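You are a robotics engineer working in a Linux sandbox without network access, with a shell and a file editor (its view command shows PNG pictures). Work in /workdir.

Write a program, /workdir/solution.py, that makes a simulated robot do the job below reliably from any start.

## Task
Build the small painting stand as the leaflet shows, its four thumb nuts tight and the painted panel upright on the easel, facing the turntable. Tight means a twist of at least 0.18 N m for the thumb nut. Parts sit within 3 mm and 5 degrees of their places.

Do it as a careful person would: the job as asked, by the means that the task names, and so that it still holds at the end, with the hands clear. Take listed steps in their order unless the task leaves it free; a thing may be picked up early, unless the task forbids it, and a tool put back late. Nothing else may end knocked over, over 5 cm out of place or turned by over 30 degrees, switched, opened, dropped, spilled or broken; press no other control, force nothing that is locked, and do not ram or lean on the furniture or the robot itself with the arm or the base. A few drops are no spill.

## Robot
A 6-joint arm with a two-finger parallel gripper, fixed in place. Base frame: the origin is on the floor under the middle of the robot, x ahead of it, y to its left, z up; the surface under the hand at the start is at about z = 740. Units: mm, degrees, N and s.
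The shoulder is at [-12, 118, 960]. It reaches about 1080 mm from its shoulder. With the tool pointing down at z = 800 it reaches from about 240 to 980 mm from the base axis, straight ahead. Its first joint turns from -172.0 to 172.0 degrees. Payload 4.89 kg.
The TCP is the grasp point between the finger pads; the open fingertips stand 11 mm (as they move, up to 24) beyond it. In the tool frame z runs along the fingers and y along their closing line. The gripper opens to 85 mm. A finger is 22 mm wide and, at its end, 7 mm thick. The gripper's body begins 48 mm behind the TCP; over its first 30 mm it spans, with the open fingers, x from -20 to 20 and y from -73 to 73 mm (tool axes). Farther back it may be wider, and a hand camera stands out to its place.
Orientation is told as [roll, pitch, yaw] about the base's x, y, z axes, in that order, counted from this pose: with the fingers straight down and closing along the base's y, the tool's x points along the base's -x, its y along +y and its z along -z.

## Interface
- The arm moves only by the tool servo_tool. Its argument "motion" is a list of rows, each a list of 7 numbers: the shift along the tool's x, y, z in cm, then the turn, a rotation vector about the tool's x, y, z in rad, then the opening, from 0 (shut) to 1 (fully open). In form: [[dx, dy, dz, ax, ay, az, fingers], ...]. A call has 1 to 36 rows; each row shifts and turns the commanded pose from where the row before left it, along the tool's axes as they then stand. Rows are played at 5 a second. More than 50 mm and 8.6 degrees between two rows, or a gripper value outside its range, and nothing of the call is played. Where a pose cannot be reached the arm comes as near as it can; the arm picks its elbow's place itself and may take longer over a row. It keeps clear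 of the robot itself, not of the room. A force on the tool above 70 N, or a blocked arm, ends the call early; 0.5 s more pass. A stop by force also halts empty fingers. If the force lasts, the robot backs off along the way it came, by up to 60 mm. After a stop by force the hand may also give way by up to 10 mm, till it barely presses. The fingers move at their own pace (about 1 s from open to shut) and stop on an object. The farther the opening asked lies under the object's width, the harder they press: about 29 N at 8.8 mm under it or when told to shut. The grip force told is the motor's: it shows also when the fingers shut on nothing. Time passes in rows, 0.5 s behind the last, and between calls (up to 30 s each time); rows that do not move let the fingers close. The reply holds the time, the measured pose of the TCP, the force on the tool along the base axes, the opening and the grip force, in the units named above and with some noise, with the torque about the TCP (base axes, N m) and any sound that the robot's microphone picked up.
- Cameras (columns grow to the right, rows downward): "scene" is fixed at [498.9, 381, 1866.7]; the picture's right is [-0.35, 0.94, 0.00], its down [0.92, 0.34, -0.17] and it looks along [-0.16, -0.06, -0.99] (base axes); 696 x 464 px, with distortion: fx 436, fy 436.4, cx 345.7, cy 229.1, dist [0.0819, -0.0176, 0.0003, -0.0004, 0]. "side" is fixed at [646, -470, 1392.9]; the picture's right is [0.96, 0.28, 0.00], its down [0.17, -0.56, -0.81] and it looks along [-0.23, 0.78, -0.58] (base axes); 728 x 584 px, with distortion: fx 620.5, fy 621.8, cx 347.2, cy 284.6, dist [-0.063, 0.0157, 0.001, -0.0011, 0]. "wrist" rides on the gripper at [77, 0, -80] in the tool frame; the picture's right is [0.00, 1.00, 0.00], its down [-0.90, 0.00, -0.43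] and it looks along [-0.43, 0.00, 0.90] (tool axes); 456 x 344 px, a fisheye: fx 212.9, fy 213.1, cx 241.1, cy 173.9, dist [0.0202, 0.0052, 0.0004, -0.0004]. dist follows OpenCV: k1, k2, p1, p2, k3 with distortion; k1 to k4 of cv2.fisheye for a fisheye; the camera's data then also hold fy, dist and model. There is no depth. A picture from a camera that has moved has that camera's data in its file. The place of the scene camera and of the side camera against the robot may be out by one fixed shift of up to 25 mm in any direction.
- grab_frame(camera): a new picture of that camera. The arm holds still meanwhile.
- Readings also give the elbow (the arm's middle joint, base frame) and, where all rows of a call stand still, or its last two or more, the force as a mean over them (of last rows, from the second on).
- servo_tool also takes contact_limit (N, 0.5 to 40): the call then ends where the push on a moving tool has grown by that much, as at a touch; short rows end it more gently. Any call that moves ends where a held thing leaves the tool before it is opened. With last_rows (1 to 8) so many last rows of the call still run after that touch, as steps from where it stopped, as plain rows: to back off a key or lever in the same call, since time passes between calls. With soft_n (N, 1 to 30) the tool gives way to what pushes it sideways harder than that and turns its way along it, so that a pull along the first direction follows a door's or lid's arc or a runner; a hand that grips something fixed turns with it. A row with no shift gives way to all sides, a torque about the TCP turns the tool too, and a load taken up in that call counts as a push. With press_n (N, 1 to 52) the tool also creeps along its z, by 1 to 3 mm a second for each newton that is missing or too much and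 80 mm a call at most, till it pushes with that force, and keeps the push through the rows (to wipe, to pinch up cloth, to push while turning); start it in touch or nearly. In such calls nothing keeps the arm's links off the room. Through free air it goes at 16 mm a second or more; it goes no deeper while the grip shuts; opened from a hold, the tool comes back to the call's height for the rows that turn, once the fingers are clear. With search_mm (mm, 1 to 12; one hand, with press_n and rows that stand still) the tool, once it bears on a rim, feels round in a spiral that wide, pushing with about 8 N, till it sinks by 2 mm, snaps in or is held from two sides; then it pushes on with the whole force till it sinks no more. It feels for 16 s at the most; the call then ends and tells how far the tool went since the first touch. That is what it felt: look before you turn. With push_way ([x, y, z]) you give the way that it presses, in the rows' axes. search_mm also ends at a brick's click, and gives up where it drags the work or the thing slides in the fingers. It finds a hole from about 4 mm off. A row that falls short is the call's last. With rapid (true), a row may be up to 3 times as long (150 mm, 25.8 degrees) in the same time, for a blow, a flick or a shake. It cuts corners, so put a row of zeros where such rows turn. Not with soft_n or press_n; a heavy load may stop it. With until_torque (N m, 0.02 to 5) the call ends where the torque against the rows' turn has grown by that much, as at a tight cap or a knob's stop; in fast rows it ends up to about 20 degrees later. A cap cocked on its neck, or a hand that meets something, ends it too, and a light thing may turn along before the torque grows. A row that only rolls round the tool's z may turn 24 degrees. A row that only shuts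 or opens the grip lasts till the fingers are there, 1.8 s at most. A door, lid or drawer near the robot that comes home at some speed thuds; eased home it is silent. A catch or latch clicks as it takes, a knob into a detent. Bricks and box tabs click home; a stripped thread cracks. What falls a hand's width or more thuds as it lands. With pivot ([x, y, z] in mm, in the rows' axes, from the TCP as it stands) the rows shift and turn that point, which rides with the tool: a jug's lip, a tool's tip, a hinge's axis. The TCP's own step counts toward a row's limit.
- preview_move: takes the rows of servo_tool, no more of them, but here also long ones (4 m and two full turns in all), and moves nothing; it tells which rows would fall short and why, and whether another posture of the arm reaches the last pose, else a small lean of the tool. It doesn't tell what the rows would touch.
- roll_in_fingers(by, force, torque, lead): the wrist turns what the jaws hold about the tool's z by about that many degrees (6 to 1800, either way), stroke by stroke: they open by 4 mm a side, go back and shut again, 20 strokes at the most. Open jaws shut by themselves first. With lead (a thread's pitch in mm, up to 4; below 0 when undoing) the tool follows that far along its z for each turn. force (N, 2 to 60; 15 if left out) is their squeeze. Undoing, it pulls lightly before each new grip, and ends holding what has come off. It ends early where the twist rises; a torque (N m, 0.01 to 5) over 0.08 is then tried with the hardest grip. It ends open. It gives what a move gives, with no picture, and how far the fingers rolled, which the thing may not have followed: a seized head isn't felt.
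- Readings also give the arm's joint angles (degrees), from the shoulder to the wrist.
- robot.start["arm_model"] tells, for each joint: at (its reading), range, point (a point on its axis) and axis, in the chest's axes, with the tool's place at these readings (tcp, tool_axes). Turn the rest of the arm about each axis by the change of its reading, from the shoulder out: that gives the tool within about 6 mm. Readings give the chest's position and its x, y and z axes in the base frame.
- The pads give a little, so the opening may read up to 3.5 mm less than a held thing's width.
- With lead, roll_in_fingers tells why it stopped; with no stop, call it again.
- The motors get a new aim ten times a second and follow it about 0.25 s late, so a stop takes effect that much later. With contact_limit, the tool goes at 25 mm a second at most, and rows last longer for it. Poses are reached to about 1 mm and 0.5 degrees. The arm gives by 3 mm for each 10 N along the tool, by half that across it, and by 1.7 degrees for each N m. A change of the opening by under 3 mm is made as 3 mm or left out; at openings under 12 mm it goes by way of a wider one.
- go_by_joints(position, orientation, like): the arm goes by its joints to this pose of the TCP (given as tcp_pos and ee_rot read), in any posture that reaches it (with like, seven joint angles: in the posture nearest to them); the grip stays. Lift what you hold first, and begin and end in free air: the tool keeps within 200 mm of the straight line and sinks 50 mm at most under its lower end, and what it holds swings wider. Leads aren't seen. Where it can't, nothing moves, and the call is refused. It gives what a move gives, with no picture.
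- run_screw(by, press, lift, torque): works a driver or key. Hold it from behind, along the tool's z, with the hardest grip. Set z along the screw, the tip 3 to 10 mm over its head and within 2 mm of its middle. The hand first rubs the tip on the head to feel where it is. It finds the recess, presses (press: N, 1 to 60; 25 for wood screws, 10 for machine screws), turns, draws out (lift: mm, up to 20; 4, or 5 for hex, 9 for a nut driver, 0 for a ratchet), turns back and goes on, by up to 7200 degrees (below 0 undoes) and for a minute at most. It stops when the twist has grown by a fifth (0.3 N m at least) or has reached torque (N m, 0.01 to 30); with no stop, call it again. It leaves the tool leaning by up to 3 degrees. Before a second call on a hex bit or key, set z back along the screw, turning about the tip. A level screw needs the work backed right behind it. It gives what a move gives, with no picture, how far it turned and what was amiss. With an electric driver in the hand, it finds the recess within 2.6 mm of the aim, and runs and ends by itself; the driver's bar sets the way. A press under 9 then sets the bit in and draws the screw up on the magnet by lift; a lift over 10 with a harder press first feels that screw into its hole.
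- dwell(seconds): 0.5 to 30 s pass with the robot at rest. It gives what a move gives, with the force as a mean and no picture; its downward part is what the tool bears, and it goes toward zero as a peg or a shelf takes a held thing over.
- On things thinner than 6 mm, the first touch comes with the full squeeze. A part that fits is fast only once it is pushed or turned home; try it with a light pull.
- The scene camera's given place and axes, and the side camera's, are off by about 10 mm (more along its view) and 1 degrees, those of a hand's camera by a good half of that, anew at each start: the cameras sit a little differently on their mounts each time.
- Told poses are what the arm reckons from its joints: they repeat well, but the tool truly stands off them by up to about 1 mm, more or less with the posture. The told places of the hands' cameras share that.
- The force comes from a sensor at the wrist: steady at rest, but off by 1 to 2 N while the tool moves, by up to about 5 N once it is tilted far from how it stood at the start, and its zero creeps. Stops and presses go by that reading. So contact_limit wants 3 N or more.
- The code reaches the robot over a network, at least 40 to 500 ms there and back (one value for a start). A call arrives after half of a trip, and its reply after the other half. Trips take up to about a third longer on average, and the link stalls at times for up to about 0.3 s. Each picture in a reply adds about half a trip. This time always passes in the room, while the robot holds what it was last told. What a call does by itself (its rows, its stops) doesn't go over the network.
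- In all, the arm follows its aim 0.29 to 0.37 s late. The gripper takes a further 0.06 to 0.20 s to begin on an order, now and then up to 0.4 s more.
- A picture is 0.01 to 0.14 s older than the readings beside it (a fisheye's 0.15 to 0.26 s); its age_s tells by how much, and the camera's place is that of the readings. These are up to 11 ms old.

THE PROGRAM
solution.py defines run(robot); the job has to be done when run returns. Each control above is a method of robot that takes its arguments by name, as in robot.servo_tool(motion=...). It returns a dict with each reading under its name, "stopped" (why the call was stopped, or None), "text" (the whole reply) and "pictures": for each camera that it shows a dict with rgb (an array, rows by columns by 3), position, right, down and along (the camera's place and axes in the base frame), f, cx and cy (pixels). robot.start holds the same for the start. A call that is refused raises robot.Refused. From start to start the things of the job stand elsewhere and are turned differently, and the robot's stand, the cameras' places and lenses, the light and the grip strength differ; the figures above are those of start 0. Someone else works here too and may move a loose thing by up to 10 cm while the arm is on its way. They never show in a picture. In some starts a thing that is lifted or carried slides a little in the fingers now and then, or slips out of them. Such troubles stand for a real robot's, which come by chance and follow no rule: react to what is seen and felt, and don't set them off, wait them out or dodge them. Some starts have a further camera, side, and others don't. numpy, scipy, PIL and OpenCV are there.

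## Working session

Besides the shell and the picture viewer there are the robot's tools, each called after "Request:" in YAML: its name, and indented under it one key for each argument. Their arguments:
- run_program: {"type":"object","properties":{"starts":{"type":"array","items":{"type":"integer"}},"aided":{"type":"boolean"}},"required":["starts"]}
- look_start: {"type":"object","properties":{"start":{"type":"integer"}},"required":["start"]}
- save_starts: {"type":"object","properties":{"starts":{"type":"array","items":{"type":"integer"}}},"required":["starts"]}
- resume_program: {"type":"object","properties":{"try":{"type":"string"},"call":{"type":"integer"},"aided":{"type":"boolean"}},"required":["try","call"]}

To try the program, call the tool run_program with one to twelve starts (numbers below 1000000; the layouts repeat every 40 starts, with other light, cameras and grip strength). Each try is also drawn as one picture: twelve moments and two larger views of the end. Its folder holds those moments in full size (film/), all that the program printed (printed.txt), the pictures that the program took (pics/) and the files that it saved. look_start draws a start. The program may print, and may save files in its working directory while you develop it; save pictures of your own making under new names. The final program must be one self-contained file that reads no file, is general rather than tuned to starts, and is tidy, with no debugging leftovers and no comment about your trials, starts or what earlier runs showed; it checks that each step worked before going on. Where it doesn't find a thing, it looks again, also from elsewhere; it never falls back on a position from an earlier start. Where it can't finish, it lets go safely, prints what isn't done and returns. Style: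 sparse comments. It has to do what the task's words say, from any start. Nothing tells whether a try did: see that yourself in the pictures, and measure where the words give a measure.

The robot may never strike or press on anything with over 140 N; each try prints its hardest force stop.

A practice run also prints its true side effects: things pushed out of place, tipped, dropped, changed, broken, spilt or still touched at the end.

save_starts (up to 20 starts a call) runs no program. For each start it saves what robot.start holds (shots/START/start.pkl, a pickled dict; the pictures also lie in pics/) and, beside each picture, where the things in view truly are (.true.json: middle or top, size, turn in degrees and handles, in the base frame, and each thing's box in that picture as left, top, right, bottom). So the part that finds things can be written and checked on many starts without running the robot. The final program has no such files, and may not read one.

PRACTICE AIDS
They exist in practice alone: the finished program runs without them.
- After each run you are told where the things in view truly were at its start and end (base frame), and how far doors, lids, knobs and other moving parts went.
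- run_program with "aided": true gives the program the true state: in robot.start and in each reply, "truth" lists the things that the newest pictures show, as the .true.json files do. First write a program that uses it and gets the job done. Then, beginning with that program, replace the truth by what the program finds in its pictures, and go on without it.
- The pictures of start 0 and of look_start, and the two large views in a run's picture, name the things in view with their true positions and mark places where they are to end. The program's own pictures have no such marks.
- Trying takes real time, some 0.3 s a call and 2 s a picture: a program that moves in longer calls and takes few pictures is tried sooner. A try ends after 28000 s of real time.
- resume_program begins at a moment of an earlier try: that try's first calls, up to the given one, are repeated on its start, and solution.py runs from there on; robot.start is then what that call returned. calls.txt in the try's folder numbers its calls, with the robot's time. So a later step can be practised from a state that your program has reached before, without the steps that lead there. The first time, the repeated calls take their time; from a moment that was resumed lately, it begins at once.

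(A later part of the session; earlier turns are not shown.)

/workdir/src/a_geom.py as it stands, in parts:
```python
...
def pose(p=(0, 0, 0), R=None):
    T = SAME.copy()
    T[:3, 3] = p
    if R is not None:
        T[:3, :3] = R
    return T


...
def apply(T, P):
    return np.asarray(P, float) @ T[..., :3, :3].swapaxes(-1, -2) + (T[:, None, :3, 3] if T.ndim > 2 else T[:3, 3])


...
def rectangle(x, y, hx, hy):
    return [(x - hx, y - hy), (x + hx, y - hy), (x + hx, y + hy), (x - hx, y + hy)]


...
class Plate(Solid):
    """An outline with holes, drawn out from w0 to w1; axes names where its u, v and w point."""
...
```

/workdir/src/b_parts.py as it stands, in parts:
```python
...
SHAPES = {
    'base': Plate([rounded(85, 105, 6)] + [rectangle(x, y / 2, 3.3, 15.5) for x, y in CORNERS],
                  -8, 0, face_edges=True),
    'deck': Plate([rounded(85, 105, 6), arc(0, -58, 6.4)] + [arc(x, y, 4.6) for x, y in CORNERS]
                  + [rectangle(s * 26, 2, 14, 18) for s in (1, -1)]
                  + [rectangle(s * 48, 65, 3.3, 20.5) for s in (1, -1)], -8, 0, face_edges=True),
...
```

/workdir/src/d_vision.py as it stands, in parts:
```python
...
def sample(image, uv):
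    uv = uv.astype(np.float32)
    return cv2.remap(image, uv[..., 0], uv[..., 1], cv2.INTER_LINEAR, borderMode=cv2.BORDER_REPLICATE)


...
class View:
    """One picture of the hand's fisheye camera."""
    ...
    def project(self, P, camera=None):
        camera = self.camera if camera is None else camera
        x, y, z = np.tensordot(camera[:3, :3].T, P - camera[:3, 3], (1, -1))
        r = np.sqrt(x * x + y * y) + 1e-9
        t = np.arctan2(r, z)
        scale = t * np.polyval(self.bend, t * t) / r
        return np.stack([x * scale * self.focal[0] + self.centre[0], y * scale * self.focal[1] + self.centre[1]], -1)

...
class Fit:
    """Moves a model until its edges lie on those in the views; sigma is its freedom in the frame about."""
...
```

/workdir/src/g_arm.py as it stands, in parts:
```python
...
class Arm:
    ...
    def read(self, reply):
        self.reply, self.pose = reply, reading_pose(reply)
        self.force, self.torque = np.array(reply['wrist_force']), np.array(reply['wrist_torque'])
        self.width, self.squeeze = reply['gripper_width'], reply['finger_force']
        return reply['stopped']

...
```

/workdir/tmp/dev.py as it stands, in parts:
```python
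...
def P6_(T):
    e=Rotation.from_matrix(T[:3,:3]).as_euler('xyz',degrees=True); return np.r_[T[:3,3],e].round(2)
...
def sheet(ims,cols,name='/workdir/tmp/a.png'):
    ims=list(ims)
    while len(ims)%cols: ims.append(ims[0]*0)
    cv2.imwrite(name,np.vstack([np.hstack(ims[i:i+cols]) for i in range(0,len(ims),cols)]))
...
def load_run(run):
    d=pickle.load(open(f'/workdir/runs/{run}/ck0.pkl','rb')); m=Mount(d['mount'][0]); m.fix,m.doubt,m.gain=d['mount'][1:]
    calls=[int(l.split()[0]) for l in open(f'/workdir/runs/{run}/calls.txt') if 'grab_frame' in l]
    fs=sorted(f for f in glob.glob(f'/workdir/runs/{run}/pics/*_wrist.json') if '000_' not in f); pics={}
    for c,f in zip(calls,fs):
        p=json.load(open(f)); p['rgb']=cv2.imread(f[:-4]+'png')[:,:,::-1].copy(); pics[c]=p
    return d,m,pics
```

View /workdir/tmp/a.png

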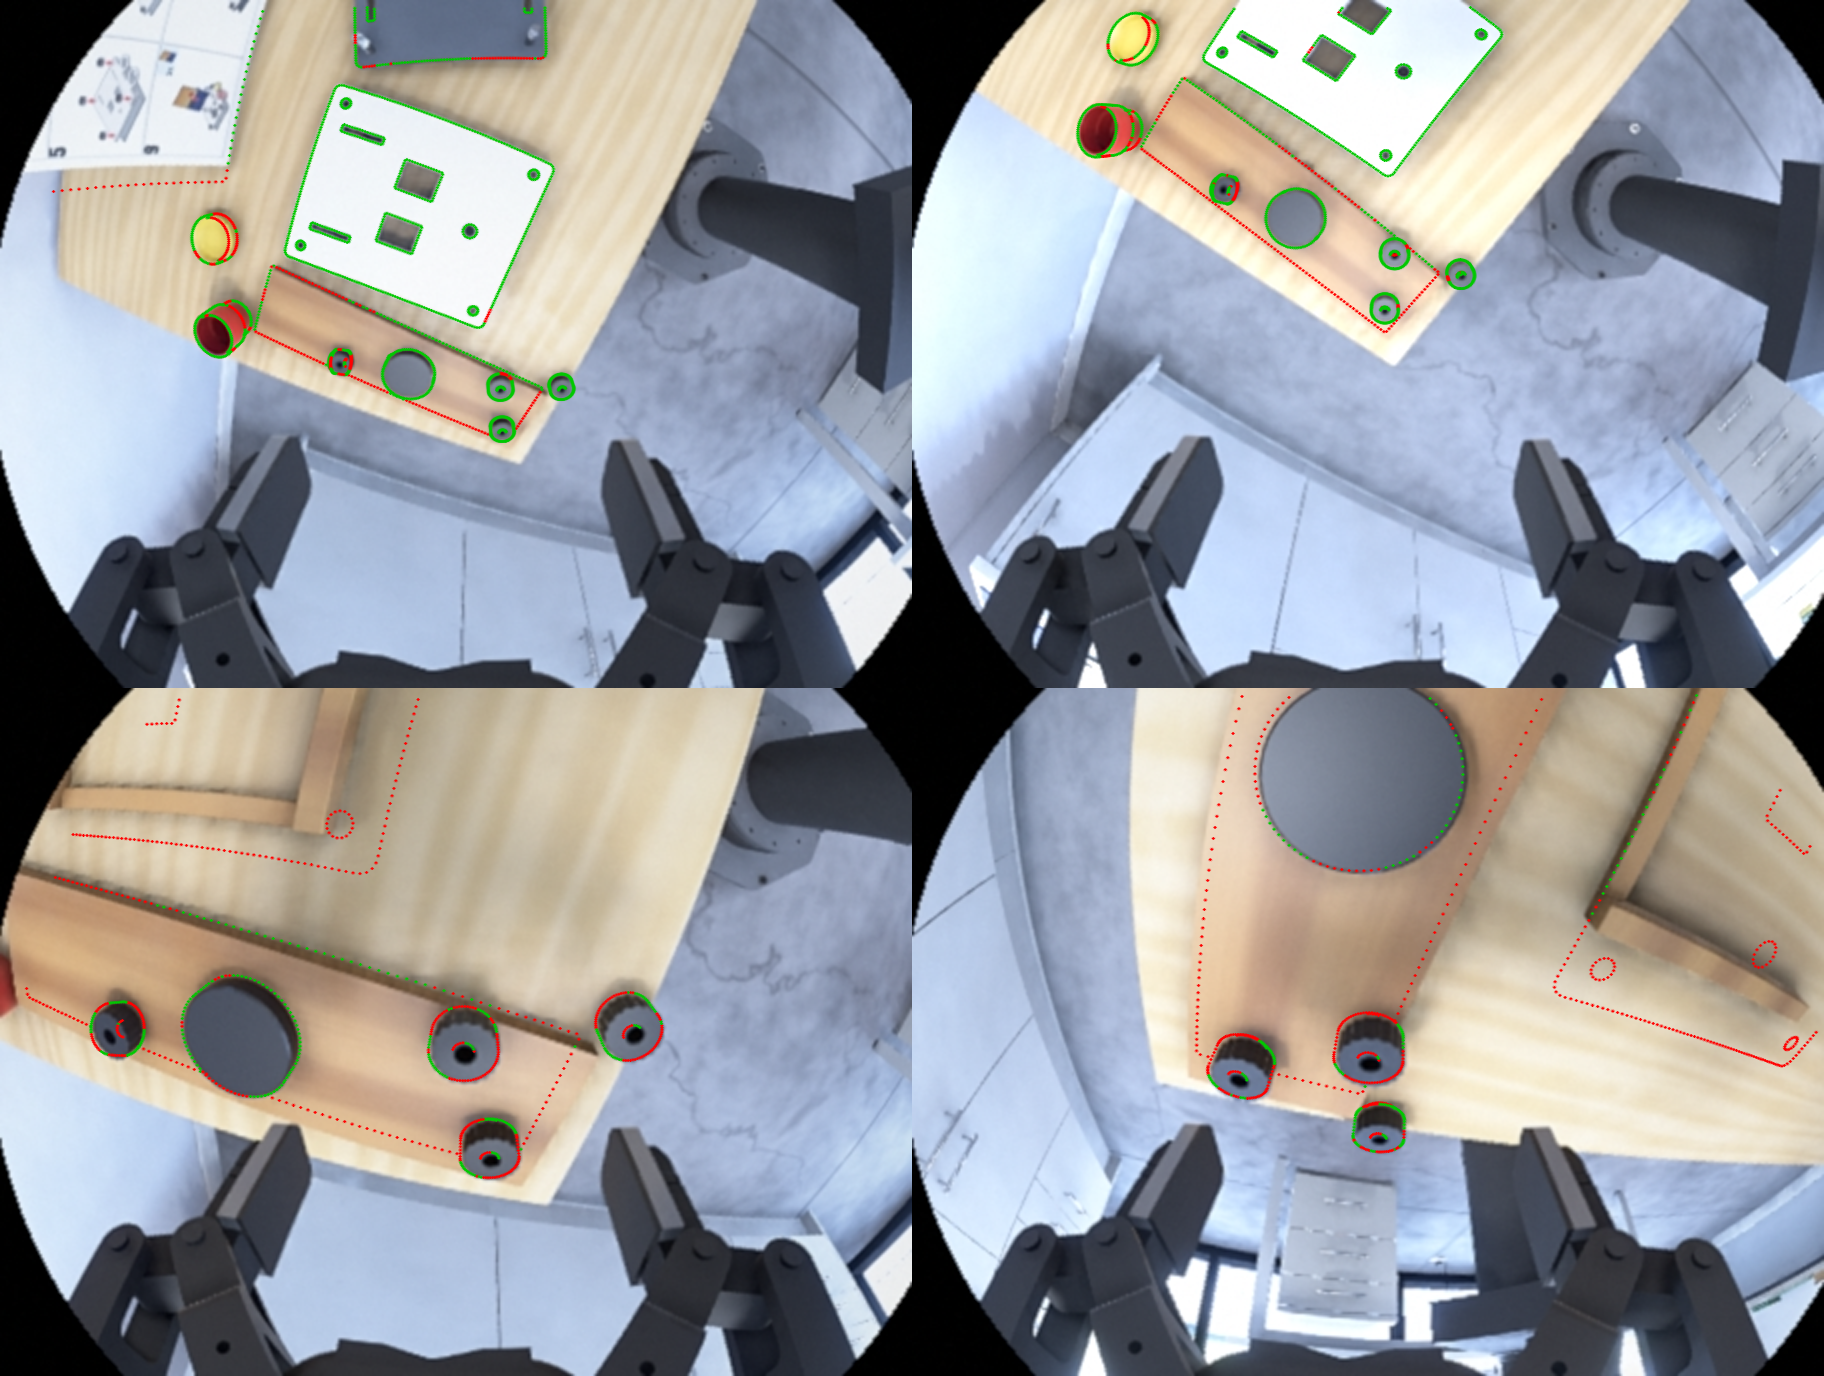

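```bash
cd /workdir && cat > tmp/t10.py <<'EOF'
exec(open('/workdir/tmp/dev.py').read())
for run,cs in (('020_start21',(11,13,15,17,79,81,128,130,132)),('020_start15',(3,5,7,75,77,124,126))):
    d,m,pics=load_run(run); views=[View(pics[c],m,85) for c in cs]
    T=[T for k,T,s in d['things'] if k=='board'][0]; print(d['table'],P6_(T))
    T=pose(np.r_[T[:2,3],d['table']+12],T[:3,:3])
    for hx,hy in ((42,162),(41,160),(40,160),(40,157),(40,155),(42,158),(44,162),(45,165)):
        SHAPES['board']=Plate([rectangle(0, 0, hx, hy)], -12, 0, face_edges=True, step=4)
        f=Fit('board',T,views,(8,8,4,.1,.1,3),(7,5,3,2,1.5)); print(hx,hy,P6_(f.pose),round(f.edge,2),round(f.colour,2))
d,m,pics=load_run('020_start21')
sheet([cv2.resize(pics[c]['rgb'][:,:,::-1],None,fx=2,fy=2) for c in (93,123,128,132)],2)
EOF
python3 tmp/t10.py
```

```text
740.0744045170323 [156.81 722.92 740.47  -0.18   0.13 -48.89]
42 162 [152.6  718.78 752.76  -0.1   -0.08 -49.55] 0.66 0.37
41 160 [153.62 718.1  753.76  -0.07   0.5  -49.56] 0.62 0.38
40 160 [153.85 716.84 754.1   -0.09   0.66 -49.56] 0.53 0.36
40 157 [157.76 720.36 753.62  -0.18   0.47 -49.53] 0.49 0.32
40 155 [159.24 721.57 753.7   -0.18   0.49 -49.52] 0.5 0.32
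42 158 [155.93 721.69 752.65  -0.12  -0.07 -49.55] 0.61 0.33
44 162 [151.8  717.71 744.53  -0.23   0.33 -49.49] 0.39 0.5
45 165 [152.73 719.34 744.93  -0.16   0.31 -49.5 ] 0.43 0.52
739.2024107124198 [471.37 457.22 739.06  -0.06  -0.01  86.11]
42 162 [471.42 458.24 750.75   0.21   0.05  86.34] 0.62 0.41
41 160 [469.54 457.37 751.39   0.18  -0.14  86.37] 0.59 0.42
40 160 [469.55 456.3  751.7    0.07  -0.15  86.36] 0.51 0.4
40 157 [466.43 456.51 751.6    0.09  -0.14  86.37] 0.5 0.4
40 155 [464.35 456.66 751.52   0.1   -0.14  86.37] 0.49 0.4
42 158 [467.34 458.51 750.75   0.2    0.05  86.35] 0.6 0.39
44 162 [468.22 460.99 738.11   0.1   -0.04  86.24] 0.42 0.47
45 165 [470.86 461.36 738.5    0.02  -0.04  85.93] 0.4 0.47
```

```bash
cd /workdir && ls runs/020_start21/film runs/020_start15/film
```

```text
runs/020_start15/film:
00_0s.png
01_19s.png
02_30s.png
03_75s.png
04_94s.png
05_112s.png
06_129s.png
07_152s.png
08_178s.png
09_213s.png
10_236s.png
11_273s.png

runs/020_start21/film:
00_0s.png
01_12s.png
02_31s.png
03_78s.png
04_94s.png
05_116s.png
06_132s.png
07_162s.png
08_182s.png
09_206s.png
10_251s.png
11_276s.png
```

View /workdir/runs/020_start15/film/11_273s.png

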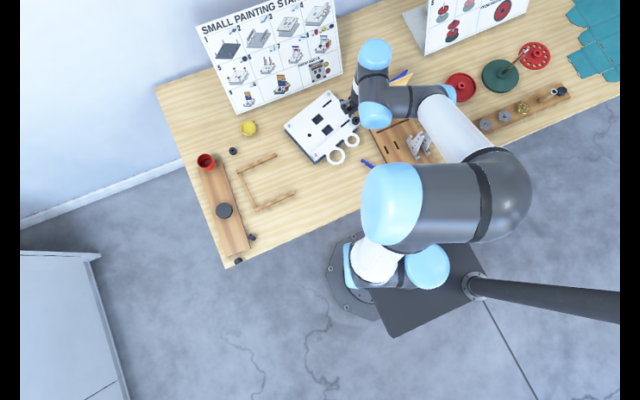

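```bash
cd /workdir && cat > tmp/t11.py <<'EOF'
exec(open('/workdir/tmp/dev.py').read())
ims=[]
for run,kind,cs in (('020_start21','deck',(128,130,132)),('020_start15','deck',(124,126,129)),('020_start15','ring',(113,119,138))):
    d,m,pics=load_run(run)
    T=[T for k,T,s in d['things'] if k==kind][0]
    g=np.arange(-130,130,.5); x,y=np.meshgrid(g,-g)
    for c in cs:
        v=View(pics[c],m,85); P=apply(T,np.dstack([x,y,0*x-(8 if kind=='deck' else 6)]))
        im=sample(v.rgb,v.project(P))[:,:,::-1].copy()
        for p in SHAPES[kind].P[::2]: cv2.circle(im,(int((p[0]+130)*2),int((130-p[1])*2)),1,(0,0,255))
        ims.append(im)
sheet(ims,3)
EOF
python3 tmp/t11.py
```

```text
(no output)
```

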